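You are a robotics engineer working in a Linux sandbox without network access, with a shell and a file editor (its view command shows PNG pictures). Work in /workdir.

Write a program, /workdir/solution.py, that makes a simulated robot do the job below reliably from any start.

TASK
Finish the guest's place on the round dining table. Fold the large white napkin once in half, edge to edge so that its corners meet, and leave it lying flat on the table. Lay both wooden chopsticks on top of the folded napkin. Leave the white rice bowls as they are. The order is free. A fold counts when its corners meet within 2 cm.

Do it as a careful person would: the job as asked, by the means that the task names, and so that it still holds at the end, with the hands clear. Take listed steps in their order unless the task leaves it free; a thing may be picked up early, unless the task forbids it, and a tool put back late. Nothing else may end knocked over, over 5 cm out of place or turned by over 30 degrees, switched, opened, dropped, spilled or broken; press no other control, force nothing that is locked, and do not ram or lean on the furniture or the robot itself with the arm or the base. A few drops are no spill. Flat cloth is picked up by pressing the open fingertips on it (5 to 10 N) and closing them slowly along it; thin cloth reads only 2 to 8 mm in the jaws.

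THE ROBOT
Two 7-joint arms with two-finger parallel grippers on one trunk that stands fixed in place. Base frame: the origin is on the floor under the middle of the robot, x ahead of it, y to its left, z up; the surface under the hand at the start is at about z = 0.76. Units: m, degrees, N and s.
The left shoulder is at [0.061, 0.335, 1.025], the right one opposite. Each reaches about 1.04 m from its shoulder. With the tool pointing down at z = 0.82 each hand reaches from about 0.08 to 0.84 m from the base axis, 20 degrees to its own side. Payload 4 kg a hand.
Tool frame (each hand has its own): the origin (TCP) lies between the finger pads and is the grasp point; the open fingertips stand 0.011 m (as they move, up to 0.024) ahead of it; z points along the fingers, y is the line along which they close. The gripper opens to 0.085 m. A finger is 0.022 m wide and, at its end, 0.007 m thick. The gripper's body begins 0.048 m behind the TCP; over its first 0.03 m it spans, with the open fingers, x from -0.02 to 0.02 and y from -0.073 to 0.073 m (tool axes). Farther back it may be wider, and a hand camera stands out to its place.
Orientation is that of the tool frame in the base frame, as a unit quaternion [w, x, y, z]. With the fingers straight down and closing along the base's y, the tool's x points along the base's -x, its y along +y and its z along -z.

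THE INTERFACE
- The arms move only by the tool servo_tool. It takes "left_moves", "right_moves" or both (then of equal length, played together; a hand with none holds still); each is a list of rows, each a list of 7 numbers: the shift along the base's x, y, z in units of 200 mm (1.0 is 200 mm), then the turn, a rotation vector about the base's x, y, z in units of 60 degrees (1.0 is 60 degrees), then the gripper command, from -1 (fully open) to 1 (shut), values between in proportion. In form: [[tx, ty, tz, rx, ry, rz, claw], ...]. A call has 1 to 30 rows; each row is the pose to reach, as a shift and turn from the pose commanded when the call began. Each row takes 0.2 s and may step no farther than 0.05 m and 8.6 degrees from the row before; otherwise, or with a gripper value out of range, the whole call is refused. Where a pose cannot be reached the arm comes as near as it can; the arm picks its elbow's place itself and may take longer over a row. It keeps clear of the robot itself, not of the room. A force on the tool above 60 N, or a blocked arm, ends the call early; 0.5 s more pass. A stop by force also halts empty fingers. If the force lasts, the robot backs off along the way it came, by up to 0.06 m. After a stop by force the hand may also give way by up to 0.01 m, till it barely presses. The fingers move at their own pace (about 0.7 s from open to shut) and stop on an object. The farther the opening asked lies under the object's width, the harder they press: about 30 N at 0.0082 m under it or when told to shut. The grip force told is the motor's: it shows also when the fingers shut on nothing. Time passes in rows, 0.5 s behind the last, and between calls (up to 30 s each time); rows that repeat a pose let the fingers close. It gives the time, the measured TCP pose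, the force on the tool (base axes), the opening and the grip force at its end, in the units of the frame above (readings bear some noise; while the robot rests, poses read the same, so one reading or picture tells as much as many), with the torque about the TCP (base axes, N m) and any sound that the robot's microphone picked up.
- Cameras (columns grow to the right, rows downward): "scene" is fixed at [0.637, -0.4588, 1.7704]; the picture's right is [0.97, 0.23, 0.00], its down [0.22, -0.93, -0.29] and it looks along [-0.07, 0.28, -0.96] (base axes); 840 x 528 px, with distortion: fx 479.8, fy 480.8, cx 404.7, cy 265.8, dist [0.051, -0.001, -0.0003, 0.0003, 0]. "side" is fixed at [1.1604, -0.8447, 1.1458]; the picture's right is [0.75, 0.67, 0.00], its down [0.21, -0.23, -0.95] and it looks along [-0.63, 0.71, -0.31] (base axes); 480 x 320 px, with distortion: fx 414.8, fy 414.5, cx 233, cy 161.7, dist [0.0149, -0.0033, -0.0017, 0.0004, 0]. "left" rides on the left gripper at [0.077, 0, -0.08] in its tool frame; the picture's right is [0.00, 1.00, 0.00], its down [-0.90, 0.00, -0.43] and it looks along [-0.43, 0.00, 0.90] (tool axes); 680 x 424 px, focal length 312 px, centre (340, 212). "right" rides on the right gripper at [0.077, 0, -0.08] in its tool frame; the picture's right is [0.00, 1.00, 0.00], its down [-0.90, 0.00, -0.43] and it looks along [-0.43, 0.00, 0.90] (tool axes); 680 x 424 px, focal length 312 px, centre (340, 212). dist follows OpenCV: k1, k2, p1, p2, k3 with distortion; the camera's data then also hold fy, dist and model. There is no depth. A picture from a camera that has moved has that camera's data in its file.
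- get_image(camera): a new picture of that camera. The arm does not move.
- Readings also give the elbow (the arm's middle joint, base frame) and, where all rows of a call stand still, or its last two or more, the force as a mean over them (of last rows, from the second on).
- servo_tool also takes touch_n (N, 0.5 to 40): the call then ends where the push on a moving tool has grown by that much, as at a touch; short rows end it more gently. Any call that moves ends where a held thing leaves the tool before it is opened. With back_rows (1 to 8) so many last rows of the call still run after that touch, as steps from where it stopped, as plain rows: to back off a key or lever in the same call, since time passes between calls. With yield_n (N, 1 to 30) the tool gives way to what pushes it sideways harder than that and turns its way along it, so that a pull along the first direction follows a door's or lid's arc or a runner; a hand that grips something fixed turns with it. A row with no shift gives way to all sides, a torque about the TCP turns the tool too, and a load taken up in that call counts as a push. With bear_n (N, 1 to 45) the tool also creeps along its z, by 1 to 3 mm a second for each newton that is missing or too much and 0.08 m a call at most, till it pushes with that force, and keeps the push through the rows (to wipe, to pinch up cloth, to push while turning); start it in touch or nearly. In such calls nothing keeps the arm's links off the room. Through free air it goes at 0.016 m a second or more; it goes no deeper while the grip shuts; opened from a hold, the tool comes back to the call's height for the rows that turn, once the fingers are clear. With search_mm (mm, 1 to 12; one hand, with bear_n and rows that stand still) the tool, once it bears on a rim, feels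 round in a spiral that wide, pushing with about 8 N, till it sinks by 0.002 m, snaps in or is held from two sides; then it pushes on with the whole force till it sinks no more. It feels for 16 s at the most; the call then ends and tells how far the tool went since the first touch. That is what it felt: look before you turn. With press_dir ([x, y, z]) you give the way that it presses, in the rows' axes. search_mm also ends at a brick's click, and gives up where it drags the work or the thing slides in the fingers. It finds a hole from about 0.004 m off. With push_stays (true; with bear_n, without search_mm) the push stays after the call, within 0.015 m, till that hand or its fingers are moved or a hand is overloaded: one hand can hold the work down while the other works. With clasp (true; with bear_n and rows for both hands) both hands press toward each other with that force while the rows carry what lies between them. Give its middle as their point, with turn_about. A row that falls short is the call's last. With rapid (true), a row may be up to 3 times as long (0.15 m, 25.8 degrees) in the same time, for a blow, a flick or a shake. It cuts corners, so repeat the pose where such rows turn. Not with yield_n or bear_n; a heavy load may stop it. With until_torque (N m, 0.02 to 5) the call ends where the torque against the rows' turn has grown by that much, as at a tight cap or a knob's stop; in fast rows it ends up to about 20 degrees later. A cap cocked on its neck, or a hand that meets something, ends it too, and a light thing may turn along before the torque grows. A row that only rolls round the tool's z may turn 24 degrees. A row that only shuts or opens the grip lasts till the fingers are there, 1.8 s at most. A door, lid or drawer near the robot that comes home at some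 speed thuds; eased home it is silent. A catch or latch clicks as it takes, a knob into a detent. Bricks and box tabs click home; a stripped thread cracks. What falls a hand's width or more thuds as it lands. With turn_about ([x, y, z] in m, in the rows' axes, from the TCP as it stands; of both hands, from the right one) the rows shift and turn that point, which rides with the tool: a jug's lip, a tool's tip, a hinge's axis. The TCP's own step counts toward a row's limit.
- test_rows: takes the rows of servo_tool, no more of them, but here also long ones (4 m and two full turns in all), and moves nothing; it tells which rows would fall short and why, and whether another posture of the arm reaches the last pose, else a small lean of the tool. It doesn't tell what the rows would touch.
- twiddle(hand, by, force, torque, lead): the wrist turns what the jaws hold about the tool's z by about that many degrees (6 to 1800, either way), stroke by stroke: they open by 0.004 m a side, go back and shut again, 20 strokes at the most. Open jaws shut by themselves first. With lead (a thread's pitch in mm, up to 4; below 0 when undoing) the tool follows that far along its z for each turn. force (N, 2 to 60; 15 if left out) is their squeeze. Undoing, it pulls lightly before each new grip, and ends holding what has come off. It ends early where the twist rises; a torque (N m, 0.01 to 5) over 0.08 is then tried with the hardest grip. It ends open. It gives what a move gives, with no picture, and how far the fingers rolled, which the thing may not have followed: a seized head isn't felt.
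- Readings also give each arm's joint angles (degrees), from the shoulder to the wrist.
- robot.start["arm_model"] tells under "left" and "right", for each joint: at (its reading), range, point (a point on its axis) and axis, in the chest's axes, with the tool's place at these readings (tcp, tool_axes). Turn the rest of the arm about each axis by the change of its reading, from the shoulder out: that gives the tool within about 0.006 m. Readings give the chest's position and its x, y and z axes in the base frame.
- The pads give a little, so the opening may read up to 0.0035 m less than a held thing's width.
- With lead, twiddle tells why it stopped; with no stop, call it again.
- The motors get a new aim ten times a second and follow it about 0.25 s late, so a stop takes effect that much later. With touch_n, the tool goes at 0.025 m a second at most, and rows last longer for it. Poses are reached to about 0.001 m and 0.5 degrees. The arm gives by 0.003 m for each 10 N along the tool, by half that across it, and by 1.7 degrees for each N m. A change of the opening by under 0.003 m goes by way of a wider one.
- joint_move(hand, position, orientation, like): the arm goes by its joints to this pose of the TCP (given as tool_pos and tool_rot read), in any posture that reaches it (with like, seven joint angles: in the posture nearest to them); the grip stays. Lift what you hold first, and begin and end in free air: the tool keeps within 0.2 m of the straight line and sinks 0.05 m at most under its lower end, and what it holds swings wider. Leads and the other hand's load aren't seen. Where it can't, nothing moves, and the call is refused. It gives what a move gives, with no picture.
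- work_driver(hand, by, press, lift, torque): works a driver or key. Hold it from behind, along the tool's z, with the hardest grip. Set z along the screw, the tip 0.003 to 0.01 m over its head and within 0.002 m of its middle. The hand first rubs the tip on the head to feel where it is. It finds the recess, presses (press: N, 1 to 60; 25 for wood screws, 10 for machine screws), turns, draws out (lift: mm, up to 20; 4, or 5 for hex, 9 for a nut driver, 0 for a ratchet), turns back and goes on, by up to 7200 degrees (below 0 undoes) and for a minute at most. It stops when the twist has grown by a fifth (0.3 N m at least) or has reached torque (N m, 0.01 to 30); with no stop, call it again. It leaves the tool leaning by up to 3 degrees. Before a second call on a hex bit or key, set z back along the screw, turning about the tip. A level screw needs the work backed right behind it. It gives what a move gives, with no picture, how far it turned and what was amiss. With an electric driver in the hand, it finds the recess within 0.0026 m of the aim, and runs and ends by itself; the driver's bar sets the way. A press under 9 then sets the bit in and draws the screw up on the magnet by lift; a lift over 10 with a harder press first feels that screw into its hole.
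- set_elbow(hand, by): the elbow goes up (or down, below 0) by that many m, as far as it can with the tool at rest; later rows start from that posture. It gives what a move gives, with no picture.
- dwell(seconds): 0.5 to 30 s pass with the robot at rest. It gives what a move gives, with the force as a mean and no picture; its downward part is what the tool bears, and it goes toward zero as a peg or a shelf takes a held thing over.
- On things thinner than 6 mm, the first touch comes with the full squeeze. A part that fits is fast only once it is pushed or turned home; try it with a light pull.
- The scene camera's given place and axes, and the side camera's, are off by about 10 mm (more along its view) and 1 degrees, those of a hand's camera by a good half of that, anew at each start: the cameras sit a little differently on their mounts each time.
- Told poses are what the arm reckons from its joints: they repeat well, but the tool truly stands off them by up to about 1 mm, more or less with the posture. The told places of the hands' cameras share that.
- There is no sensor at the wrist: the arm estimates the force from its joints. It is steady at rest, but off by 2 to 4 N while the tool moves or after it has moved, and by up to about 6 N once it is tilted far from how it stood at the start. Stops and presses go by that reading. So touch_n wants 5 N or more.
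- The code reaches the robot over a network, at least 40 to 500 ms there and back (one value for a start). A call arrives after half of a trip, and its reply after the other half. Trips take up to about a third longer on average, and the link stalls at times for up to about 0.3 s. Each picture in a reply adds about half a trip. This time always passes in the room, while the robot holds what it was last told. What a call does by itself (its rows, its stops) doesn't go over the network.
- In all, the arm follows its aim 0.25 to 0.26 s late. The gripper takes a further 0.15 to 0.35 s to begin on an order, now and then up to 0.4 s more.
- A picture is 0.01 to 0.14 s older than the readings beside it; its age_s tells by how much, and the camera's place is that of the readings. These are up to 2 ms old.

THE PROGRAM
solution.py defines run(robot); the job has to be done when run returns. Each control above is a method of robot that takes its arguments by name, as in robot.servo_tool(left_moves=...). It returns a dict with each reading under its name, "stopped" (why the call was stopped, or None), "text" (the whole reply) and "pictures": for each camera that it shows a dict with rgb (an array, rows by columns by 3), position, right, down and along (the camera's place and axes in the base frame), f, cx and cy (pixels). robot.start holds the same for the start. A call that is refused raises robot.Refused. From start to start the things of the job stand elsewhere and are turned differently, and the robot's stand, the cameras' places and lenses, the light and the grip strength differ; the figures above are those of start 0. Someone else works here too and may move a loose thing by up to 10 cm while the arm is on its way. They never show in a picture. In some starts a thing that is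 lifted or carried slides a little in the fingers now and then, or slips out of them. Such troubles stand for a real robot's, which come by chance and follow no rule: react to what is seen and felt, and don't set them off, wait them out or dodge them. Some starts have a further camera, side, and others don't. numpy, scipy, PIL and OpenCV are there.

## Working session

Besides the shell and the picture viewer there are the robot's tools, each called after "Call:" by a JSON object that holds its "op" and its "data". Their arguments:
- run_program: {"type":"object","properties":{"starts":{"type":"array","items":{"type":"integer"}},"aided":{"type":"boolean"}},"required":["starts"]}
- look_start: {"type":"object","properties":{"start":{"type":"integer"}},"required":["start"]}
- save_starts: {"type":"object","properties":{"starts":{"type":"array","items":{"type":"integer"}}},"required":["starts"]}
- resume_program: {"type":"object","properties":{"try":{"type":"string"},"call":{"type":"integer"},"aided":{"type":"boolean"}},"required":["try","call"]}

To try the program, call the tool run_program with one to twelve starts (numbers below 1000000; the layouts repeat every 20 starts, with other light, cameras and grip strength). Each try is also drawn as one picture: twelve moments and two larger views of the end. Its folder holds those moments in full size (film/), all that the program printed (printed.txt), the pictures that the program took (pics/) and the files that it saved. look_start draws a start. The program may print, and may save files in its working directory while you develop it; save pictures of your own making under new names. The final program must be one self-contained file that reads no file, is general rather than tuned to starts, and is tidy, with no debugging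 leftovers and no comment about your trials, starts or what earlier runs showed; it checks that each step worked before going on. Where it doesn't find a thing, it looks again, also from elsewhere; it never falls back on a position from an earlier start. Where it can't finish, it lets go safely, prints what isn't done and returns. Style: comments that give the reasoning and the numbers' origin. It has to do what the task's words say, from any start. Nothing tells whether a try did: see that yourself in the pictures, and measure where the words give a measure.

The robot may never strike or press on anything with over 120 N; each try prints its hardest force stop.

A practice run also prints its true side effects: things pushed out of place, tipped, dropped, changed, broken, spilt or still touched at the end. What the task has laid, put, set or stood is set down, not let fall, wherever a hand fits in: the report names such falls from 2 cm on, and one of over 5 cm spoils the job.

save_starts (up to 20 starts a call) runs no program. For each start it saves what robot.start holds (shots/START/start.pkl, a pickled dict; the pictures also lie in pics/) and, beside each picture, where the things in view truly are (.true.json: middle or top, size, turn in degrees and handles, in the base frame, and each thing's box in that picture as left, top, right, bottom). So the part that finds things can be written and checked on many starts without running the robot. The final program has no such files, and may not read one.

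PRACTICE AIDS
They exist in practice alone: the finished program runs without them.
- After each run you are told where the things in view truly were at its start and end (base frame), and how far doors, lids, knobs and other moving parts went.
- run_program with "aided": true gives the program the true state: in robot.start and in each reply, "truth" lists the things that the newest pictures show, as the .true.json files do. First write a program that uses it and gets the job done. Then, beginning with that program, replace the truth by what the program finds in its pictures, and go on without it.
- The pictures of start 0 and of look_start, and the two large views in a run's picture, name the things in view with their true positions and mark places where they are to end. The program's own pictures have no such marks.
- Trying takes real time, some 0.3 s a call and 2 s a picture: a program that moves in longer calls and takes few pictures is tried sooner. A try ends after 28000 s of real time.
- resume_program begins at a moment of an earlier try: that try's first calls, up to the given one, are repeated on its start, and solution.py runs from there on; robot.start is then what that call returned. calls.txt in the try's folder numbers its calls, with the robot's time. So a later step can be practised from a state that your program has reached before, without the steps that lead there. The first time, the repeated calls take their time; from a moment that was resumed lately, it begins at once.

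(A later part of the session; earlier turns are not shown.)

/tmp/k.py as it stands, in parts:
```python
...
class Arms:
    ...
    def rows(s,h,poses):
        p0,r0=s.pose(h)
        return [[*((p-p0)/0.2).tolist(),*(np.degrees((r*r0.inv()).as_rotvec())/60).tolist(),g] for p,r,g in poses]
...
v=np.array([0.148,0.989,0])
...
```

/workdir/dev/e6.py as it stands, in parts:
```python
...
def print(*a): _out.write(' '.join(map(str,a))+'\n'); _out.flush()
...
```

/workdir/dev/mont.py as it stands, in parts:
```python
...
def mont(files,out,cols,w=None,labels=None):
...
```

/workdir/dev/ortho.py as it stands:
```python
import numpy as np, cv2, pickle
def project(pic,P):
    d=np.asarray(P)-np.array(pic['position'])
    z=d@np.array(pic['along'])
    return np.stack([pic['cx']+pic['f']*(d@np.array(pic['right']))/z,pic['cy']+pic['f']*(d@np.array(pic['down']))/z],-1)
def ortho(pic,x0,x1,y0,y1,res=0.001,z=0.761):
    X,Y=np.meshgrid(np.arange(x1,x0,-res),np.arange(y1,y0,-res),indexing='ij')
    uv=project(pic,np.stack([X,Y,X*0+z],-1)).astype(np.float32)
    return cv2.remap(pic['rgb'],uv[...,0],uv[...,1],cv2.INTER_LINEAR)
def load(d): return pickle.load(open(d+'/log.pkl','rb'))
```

View /workdir/dev/m1.png

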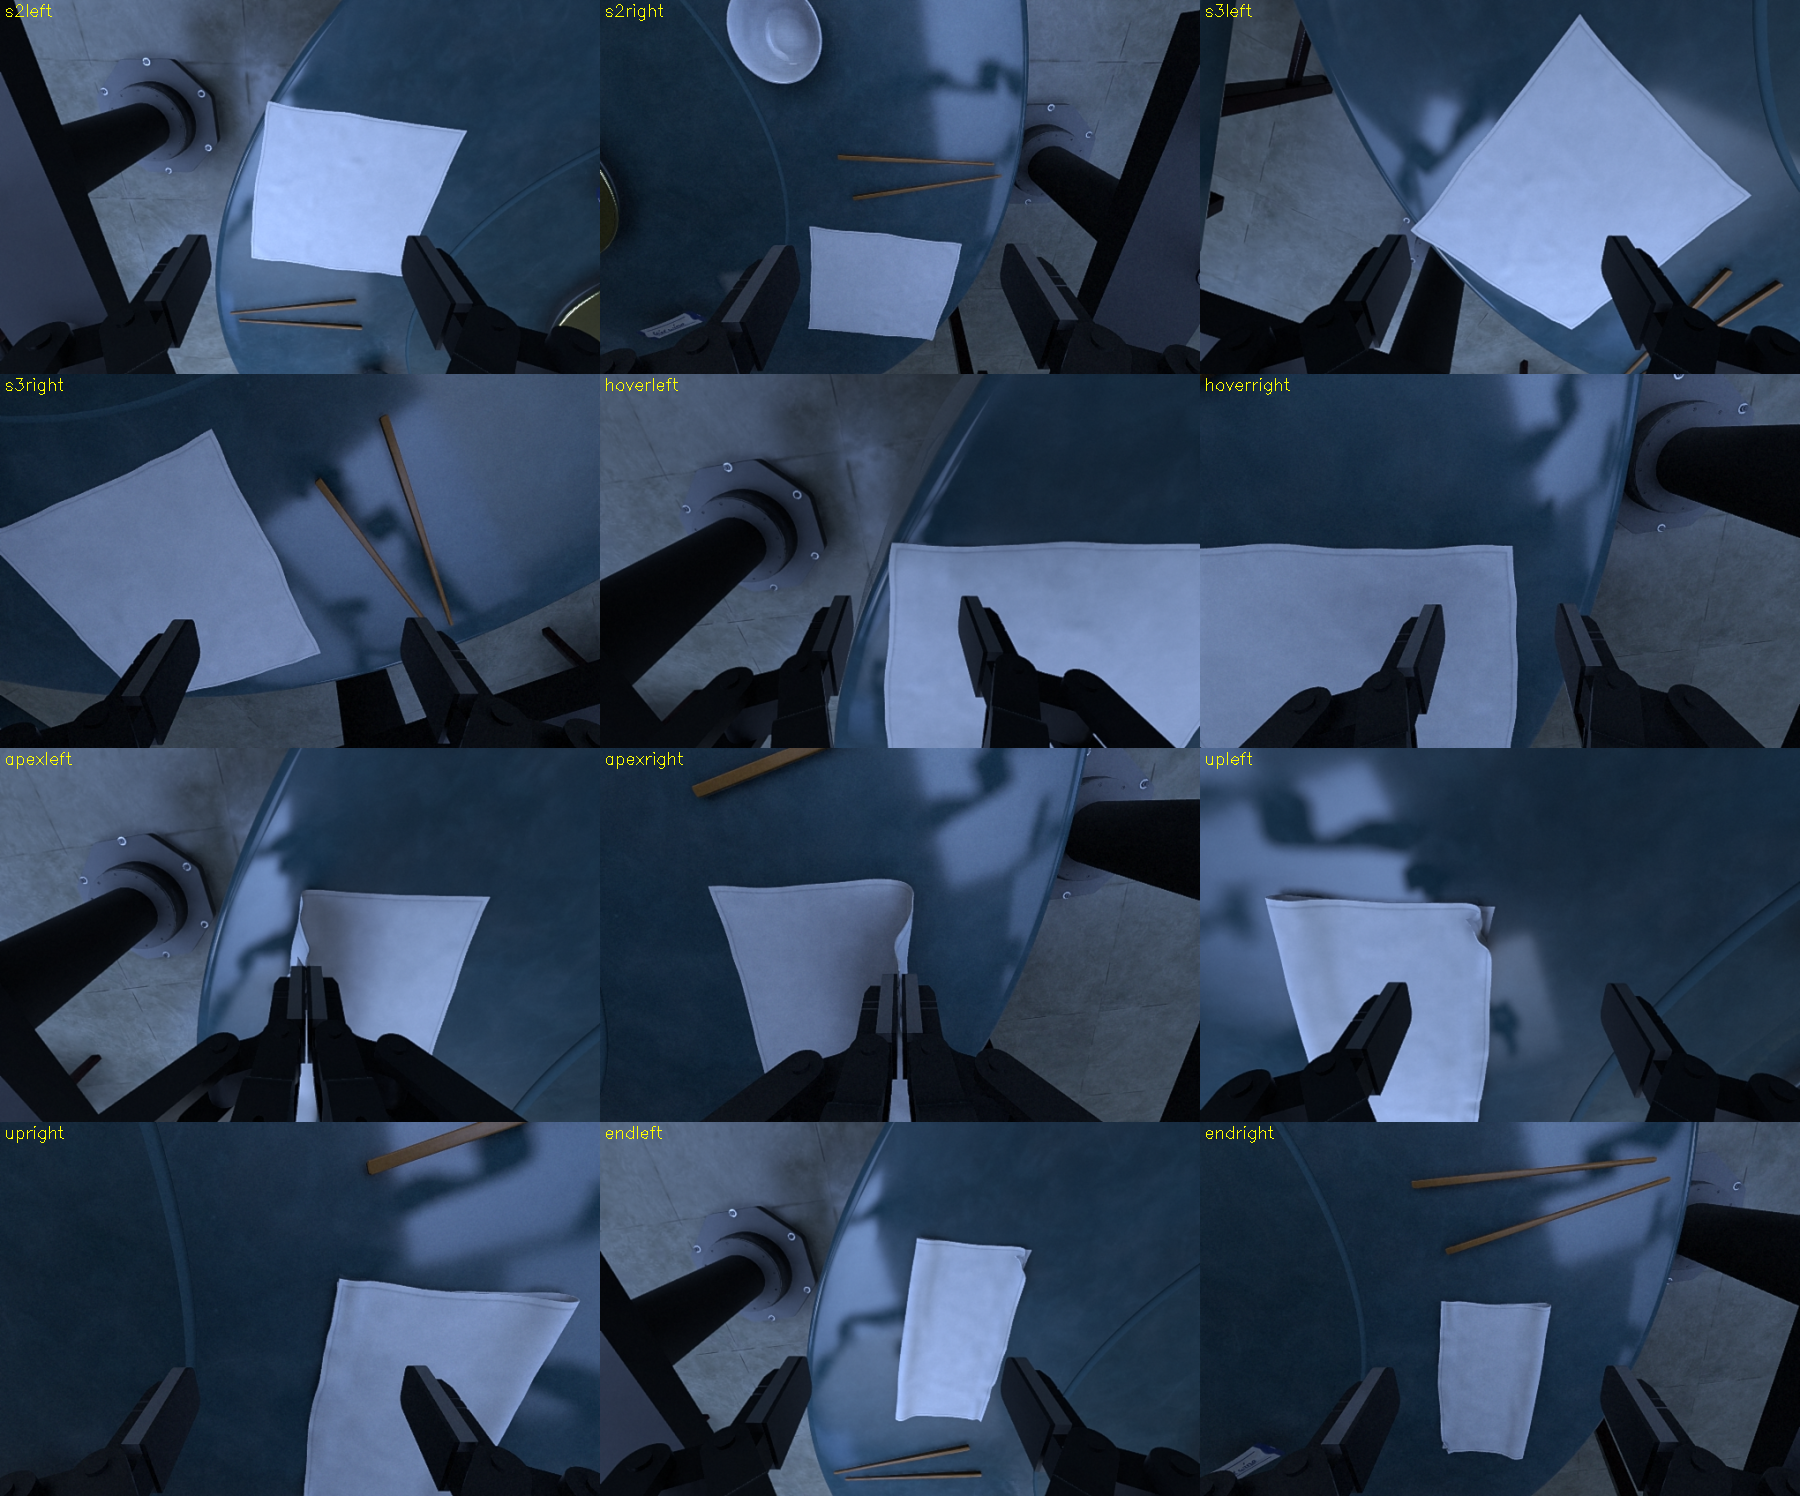

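```bash
cd /workdir/dev && python - <<'E'
from ortho import *
import json
for k in (0,1,2,3,5,6,7,8):
    st,log=load(f'../runs/006_start{k}')
    for tag,cam,r in log[:3]:
        p=r['pictures'][cam]; print(k,cam,[p.get(x) for x in ('f','fy','cx','cy','dist','model')])
print(log[0][2]['text'][:600])
print(json.dumps(log[1][2]['truth'])[:2500])
print(st['arm_model']['right']['range'])
E
```

```text
0 left [311.6, None, 340.0, 212.0, None, None]
0 right [311.6, None, 340.0, 212.0, None, None]
0 scene [479.8, 480.8, 404.7, 265.8, array([ 0.051 , -0.001 , -0.0003,  0.0003,  0.    ]), 'radial']
1 left [311.6, None, 340.0, 212.0, None, None]
1 right [311.6, None, 340.0, 212.0, None, None]
1 scene [512.3, 513.3, 404.7, 265.8, array([ 0.051 , -0.001 , -0.0003,  0.0003,  0.    ]), 'radial']
2 left [311.6, None, 340.0, 212.0, None, None]
2 right [311.6, None, 340.0, 212.0, None, None]
2 scene [699.4, 700.9, 404.7, 265.8, array([ 0.051 , -0.001 , -0.0003,  0.0003,  0.    ]), 'radial']
3 left [311.6, None, 340.0, 212.0, None, None]
3 right [311.6, None, 340.0, 212.0, None, None]
3 scene [522.1, 523.3, 404.7, 265.8, array([ 0.051 , -0.001 , -0.0003,  0.0003,  0.    ]), 'radial']
5 left [311.6, None, 340.0, 212.0, None, None]
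5 right [311.6, None, 340.0, 212.0, None, None]
5 scene [535.3, 536.4, 404.7, 265.8, array([ 0.051 , -0.001 , -0.0003,  0.0003,  0.    ]), 'radial']
6 left [311.6, None, 340.0, 212.0, None, None]
6 right [311.6, None, 340.0, 212.0, None, None]
6 scene [572.3, 573.5, 404.7, 265.8, array([ 0.051 , -0.001 , -0.0003,  0.0003,  0.    ]), 'radial']
7 left [311.6, None, 340.0, 212.0, None, None]
7 right [311.6, None, 340.0, 212.0, None, None]
7 scene [596.1, 597.4, 404.7, 265.8, array([ 0.051 , -0.001 , -0.0003,  0.0003,  0.    ]), 'radial']
8 left [311.6, None, 340.0, 212.0, None, None]
8 right [311.6, None, 340.0, 212.0, None, None]
8 scene [512.4, 513.5, 404.7, 265.8, array([ 0.051 , -0.001 , -0.0003,  0.0003,  0.    ]), 'radial']
taken
[{"name": "napkin", "centre": [0.645, 0.026, 0.76], "corners": [[0.765, -0.13, 0.761], [0.808, 0.14, 0.761], [0.531, 0.181, 0.763], [0.486, -0.088, 0.761]], "top_z": 0.763, "own_corners": [[0.808, 0.14, 0.761], [0.531, 0.181, 0.763], [0.486, -0.088, 0.761], [0.765, -0.13, 0.761]], "lies_open": 0.96}, {"name": "dining table", "top": [0.67, -0.05, 0.76], "size": [0.22, 0.48], "yaw": 180.0}, {"name": "chopstick", "centre": [0.744, -0.425, 0.763], "size": [0.25, 0.007, 0.007], "yaw": 71.0, "tilt": 0, "foot_top_z": [0.759, 0.768]}, {"name": "chopstick", "centre": [0.573, -0.167, 0.763], "size": [0.25, 0.007, 0.007], "yaw": 11.0, "tilt": 0, "foot_top_z": [0.759, 0.768]}, {"name": "rice bowl", "centre": [0.59, -0.63, 0.789], "size": [0.107, 0.107, 0.059], "yaw": 180.0, "tilt": 0, "foot_top_z": [0.76, 0.819]}]
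[[-175.0, 175.0], [-126.0, 126.0], [-175.0, 175.0], [2.0, 145.0], [-175.0, 175.0], [-117.0, 117.0], [-175.0, 175.0]]
```

```bash
cd /workdir/dev && cat > vis.py <<'E'
import numpy as np, cv2
from scipy.optimize import least_squares
from scipy.spatial.transform import Rotation as Rot
UP=np.array([0,0,1.]); CLOTH=0.761
def unit(a): return a/np.linalg.norm(a)
class View:
    def __init__(s,picture,opening,mount):
        s.rgb=picture['rgb'].astype(np.float32); s.place=np.array(picture['position'])
        s.axes=np.array([picture[k] for k in ('right','down','along')])
        s.f=picture['f']; s.centre=np.array([picture['cx'],picture['cy']]); s.opening=opening; s.mount=mount
    def pixels(s,points,mount=None):
        mount=s.mount if mount is None else mount
        local=((points-s.place)@s.axes.T-mount[:3])@Rot.from_rotvec(mount[3:]).as_matrix()
        return s.centre+s.f*local[...,:2]/np.maximum(local[...,2:],1e-3)
    def on_plane(s,pixel,z):
        ray=Rot.from_rotvec(s.mount[3:]).apply(np.append((pixel-s.centre)/s.f,1))@s.axes
        eye=s.place+s.mount[:3]@s.axes
        return eye+ray*(z-eye[2])/ray[2]
    def sample(s,points):
        px=s.pixels(points).astype(np.float32); col,row=px[...,0],px[...,1]
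        h,w=s.rgb.shape[:2]
        seen=(col>1)&(col<w-2)&(row>1)&(row<h-2)
        seen&=(row<225+250*s.opening)|(abs(col-s.centre[0])<1250*s.opening-25)
        return cv2.remap(s.rgb,col,row,cv2.INTER_LINEAR),seen
def edge_line(view,start,along,outward,span,reach):
    step=0.0005
    s=np.linspace(*span,19); t=np.arange(-reach-0.008,reach+0.008,step)
    rgb,seen=view.sample(start+s[:,None,None]*along+t[None,:,None]*outward)
    grey=rgb.mean(-1)
    px=np.linalg.norm(view.place-start)/view.f
    sig=max(0.8*px/step,1)
    from scipy.ndimage import gaussian_filter1d, map_coordinates
    drop=-gaussian_filter1d(grey,sig,axis=1,order=1)*sig*2.5*seen
    best=None
    mid=s.mean(); offs=np.arange(-reach,reach,step); slopes=np.linspace(-0.25,0.25,21)
    T=offs[:,None,None]+slopes[None,:,None]*(s-mid)
    idx=np.clip(np.round((T-t[0])/step).astype(int),0,len(t)-1)
    score=np.sqrt(np.maximum(drop,0))[np.arange(len(s)),idx].mean(-1)
    i,j=np.unravel_index(score.argmax(),score.shape)
    k=idx[i,j]; half=int(2*sig)+1
    win=np.clip(k[:,None]+np.arange(-half,half+1),0,len(t)-1); rows=np.arange(len(s))[:,None]
    d=np.maximum(drop[rows,win],0); peak=d.max(1); wgt=np.maximum(d-0.5*peak[:,None],0)+1e-9
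    found=(wgt*t[win]).sum(1)/wgt.sum(1)
    inside=np.median(grey[rows[:,0],win[:,0]])
    good=(peak>0.12*inside)&seen[rows,win].all(1)
    if good.mean()<0.7: return None
    slope,off=np.polyfit(s[good],found[good],1)
    res=(found-off-slope*s)[good].std()
    return start+off*outward,unit(along+slope*outward),np.median(peak)/inside,res/px,inside
def find_corner(view,guess,a,b,reach=0.015,dbg=None):
    c=np.array(guess,float)
    for r in (reach,0.004):
        e1=edge_line(view,c,a,-b,(0.005,0.041),r); e2=edge_line(view,c,b,-a,(0.005,0.041),r)
        if e1 is None or e2 is None: return None
        k=np.linalg.lstsq(np.array([e1[1],-e2[1]]).T,e2[0]-e1[0],rcond=None)[0]
        c=e1[0]+k[0]*e1[1]
    if dbg is not None: dbg.append((np.round([e1[2],e2[2],e1[3],e2[3]],2),round(e1[4]),round(e2[4])))
    return c
def calibrate(obs,corners):
    def res(x):
        m=x[:6]; P=x[6:].reshape(-1,3)
        r=[(v.pixels(P[i],m)-px)/0.5 for v,i,px in obs]
        return np.concatenate(r+[m[:3]/0.005,m[3:]/0.01,(P[:,2]-CLOTH)/0.0015,(P-corners)[:,:2].ravel()/0.05])
    fit=least_squares(res,np.r_[np.zeros(6),corners.ravel()],loss='soft_l1',f_scale=2,x_scale=0.005)
    return fit.x[:6],fit.x[6:].reshape(-1,3),fit.fun[:2*len(obs)].reshape(-1,2)*0.5
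E
cat > t1.py <<'E'
from vis import *; from ortho import load
np.set_printoptions(suppress=True,linewidth=200)
rng=np.random.default_rng(0)
import sys
for k in (0,1,2,3,5,6,7,8):
    st,log=load(f'../runs/006_start{k}')
    C=np.array([t for t in st['truth'] if t['name']=='napkin'][0]['own_corners'])
    u=unit(C[3]-C[2]); u[2]=0; v=np.cross(UP,u)
    dirs=[(-u,-v),(u,-v),(u,v),(-u,v)]
    for h in ('left','right'):
        mount=np.zeros(6); obs=[]; txt=''
        G=C+rng.normal(0,0.002,(4,3))*[1,1,0]; G[:,2]=CLOTH
        for tag,cam,r in log:
            if cam==h and tag in ('s1','s2','s3','hover'):
                V=View(r['pictures'][h],0.05 if tag=='hover' else 0.085,mount)
                for i in range(4):
                    d=[]; c=find_corner(V,G[i],*dirs[i],0.018,d)
                    if c is not None: obs.append((V,i,V.pixels(c))); txt+=f'\n    {tag} {i} {np.round((c-C[i])[:2]*1000,1)} {d[0]}'
        m,P,res=calibrate(obs,G)
        mount[:]=m
        far=0 if h=='left' else 3
        r=[r for tag,cam,r in log if cam==h and tag=='apex'][0]
        Ct=np.array([t for t in r['truth'] if t['name']=='napkin'][0]['own_corners'])[far]
        c=find_corner(View(r['pictures'][h],0,mount),Ct+[0.01,-0.005,0],*dirs[far],0.02)
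        B=np.array([u,v,UP]).T*1000
        print(k,h,len(obs),np.round(m[:3]*1000,1),np.round(np.degrees(m[3:]),2),'res',np.round(np.abs(res).max(),1),'near',np.round((P-C)[1 if h=='left' else 2]@B,1),'far',np.round((P-C)[far]@B,1),'apex',None if c is None else np.round((c-Ct)@B,1))
        if len(sys.argv)>1 and k==int(sys.argv[1]): print(txt, np.round(res,1).tolist())
E
python t1.py 2
```

```text
0 left 8 [-1.5 -5.5  0.2] [-0.35 -0.4   0.47] res 0.3 near [-0.6  0.8 -1.5] far [-1.1  0.  -0.1] apex [-0.2 -0.3  0. ]
0 right 6 [-3.2  1.3  3.3] [ 0.19  0.11 -0.14] res 0.2 near [ 1.2 -2.4  0.2] far [ 3.8 -2.8 -0. ] apex [ 4.2 -3.1  0. ]
1 left 7 [0.6 1.5 4.6] [ 0.78 -0.16 -0.22] res 0.2 near [-1.8  0.1 -2. ] far [1.7 0.7 0.1] apex [2.5 0.4 0. ]
1 right 5 [-1.9 -2.4 -1.1] [ 0.05 -0.16  0.02] res 0.1 near [ 1.7 -3.2 -0. ] far [-0.7 -3.1 -0. ] apex [-2.1 -0.2  0. ]
2 left 9 [-2.1  0.4 -4.7] [-0.39 -0.47 -0.01] res 0.1 near [-2.5  0.9 -2.2] far [-0.4  0.8 -0. ] apex [-0.4  0.5  0. ]

    s1 0 [3.3 4.9] (array([0.63, 0.61, 0.08, 0.09]), 172, 178)
    s1 1 [3.  4.6] (array([0.53, 0.5 , 0.17, 0.25]), 185, 188)
    s1 2 [6.5 8.5] (array([0.45, 0.43, 0.15, 0.14]), 202, 202)
    s2 0 [2.8 3.3] (array([0.63, 0.6 , 0.08, 0.09]), 178, 186)
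    s2 1 [3.6 2.7] (array([0.38, 0.47, 0.2 , 0.28]), 193, 199)
    s2 2 [7.7 7.2] (array([0.39, 0.43, 0.17, 0.08]), 213, 210)
    s3 0 [ 1.2 -1.8] (array([0.61, 0.63, 0.05, 0.15]), 155, 154)
    s3 3 [3.4 0.8] (array([0.45, 0.45, 0.18, 0.1 ]), 177, 170)
    hover 1 [1.5 2.1] (array([0.53, 0.42, 0.27, 0.68]), 135, 153) [[-0.1, 0.1], [0.1, 0.1], [0.1, -0.0], [0.0, -0.1], [-0.1, -0.1], [-0.1, 0.0], [-0.0, -0.0], [0.0, 0.0], [0.0, -0.0]]
2 right 6 [ 1.3  0.1 -0.2] [ 0.03 -0.3   0.37] res 0.1 near [ 1.  -0.9 -0. ] far [ 0.8 -0.1  0. ] apex [ 1.3 -0.6  0. ]

    s1 2 [-3.3 -1.1] (array([0.61, 0.64, 0.23, 0.14]), 154, 153)
    s2 1 [-7.2  4.3] (array([0.54, 0.56, 0.32, 0.14]), 142, 139)
    s2 2 [-1.1 -1.6] (array([0.57, 0.6 , 0.2 , 0.16]), 160, 161)
    s3 2 [ 0.3 -2.2] (array([0.43, 0.4 , 0.3 , 0.24]), 147, 151)
    s3 3 [0.4 0.8] (array([0.62, 0.66, 0.19, 0.13]), 131, 121)
    hover 2 [ 1.4 -1.2] (array([0.65, 0.6 , 0.69, 0.38]), 138, 145) [[-0.1, 0.0], [-0.0, -0.0], [0.1, -0.0], [0.0, -0.0], [0.0, 0.0], [0.0, 0.0]]
3 left 7 [ 0.7 -4.3  3.4] [-0.4  -0.26 -0.34] res 0.2 near [-2.3  0.3 -1.5] far [ 0.1  0.2 -0. ] apex [0.2 0.7 0. ]
3 right 8 [-1.6 -1.   4. ] [ 0.08  0.24 -0.08] res 0.2 near [ 0.1 -1.3  0.2] far [ 2.8 -0.7  0.1] apex [ 3.  -0.8  0. ]
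5 left 8 [ 2.3 -0.3 -1.1] [-0.49 -0.09 -0.01] res 0.2 near [-2.2 -0.3 -2. ] far [-2.   0.  -0.1] apex [-2.5  0.2  0. ]
5 right 7 [ 0.8 -2.1 -2.3] [-0.5   0.73 -0.45] res 0.2 near [ 0.6 -1.4 -0.1] far [-0.7 -1.7 -0. ] apex [-1.4 -1.7  0. ]
6 left 9 [ 6.4 -3.8 -6.1] [0.33 0.28 0.1 ] res 0.3 near [-1.8  1.3 -1.8] far [-0.9  1.3 -0.2] apex [-1.1  1.7  0. ]
6 right 5 [3.2 4.6 0.9] [-0.15  0.18 -0.4 ] res 0.2 near [ 0.7 -2.1 -0.1] far [0.7 0.9 0. ] apex [-1.7 -2.3  0. ]
7 left 8 [ 1.6 -3.4  2.3] [-0.76 -0.16 -0.34] res 0.3 near [-1.9  0.7 -1.8] far [-0.1  2.   0.2] apex [-0.4  0.6  0. ]
7 right 6 [1.9 1.7 0.2] [-0.39 -0.16  0.09] res 0.1 near [ 0.4 -1.3 -0.1] far [ 0.1 -1.1 -0. ] apex [-0.6 -1.6  0. ]
8 left 8 [-3.8  2.8  8.8] [-0.01 -0.03 -0.44] res 0.3 near [-3.2  0.4 -1.7] far [-0.2  0.6 -0. ] apex [-0.7  0.2  0. ]
8 right 5 [ 0.8  0.9 -3.6] [-0.79 -0.04  0.41] res 0.2 near [ 0.9 -1.  -0.3] far [-5.1 -0.6  0. ] apex None
```

```bash
cd /workdir/dev && df -h /workdir | tail -1 && cat > t2.py <<'E'
from vis import *; from ortho import load; from mont import mont
def grid(x0,x1,y0,y1,cell,z):
    X,Y=np.meshgrid(np.arange(x0,x1,cell),np.arange(y0,y1,cell),indexing='ij')
    return np.stack([X,Y,np.full_like(X,z)],-1)
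ims=[];lab=[]
for k in (0,1,2,3,5,6,7,8):
    st,log=load(f'../runs/006_start{k}')
    C=np.array([t for t in st['truth'] if t['name']=='napkin'][0]['own_corners'])
    Vs={(tag,cam):View(r['pictures'][cam],0.085,np.zeros(6)) for tag,cam,r in log if cam in('left','right')}
    for key in (('s1','right'),('s2','right'),('s3','right'),('end','left')):
        c=C.mean(0); rgb,seen=Vs['s2',key[1]].sample(grid(c[0]-.08,c[0]+.08,c[1]-.08,c[1]+.08,0.004,0.761)); white=np.median(rgb[seen],0)
        V=Vs[key]
        rgb,seen=V.sample(grid(0.3,1.1,-0.8,0.3,0.002,0.763))
        w=cv2.GaussianBlur(rgb/white,(0,0),0.6)
        br=(w[...,0]-w[...,2])/(w.sum(-1)+0.25)
        o=np.clip(br*600+60,0,255)*seen
        ims.append(cv2.applyColorMap(o[::-1,::-1].astype(np.uint8),cv2.COLORMAP_JET)); lab.append(f'{k} {key} {white.astype(int)}')
mont(ims,'m1.png',4,440,lab)
E
python t2.py
```

```text
/dev/vda        252G  2.2G   80G   3% /
```

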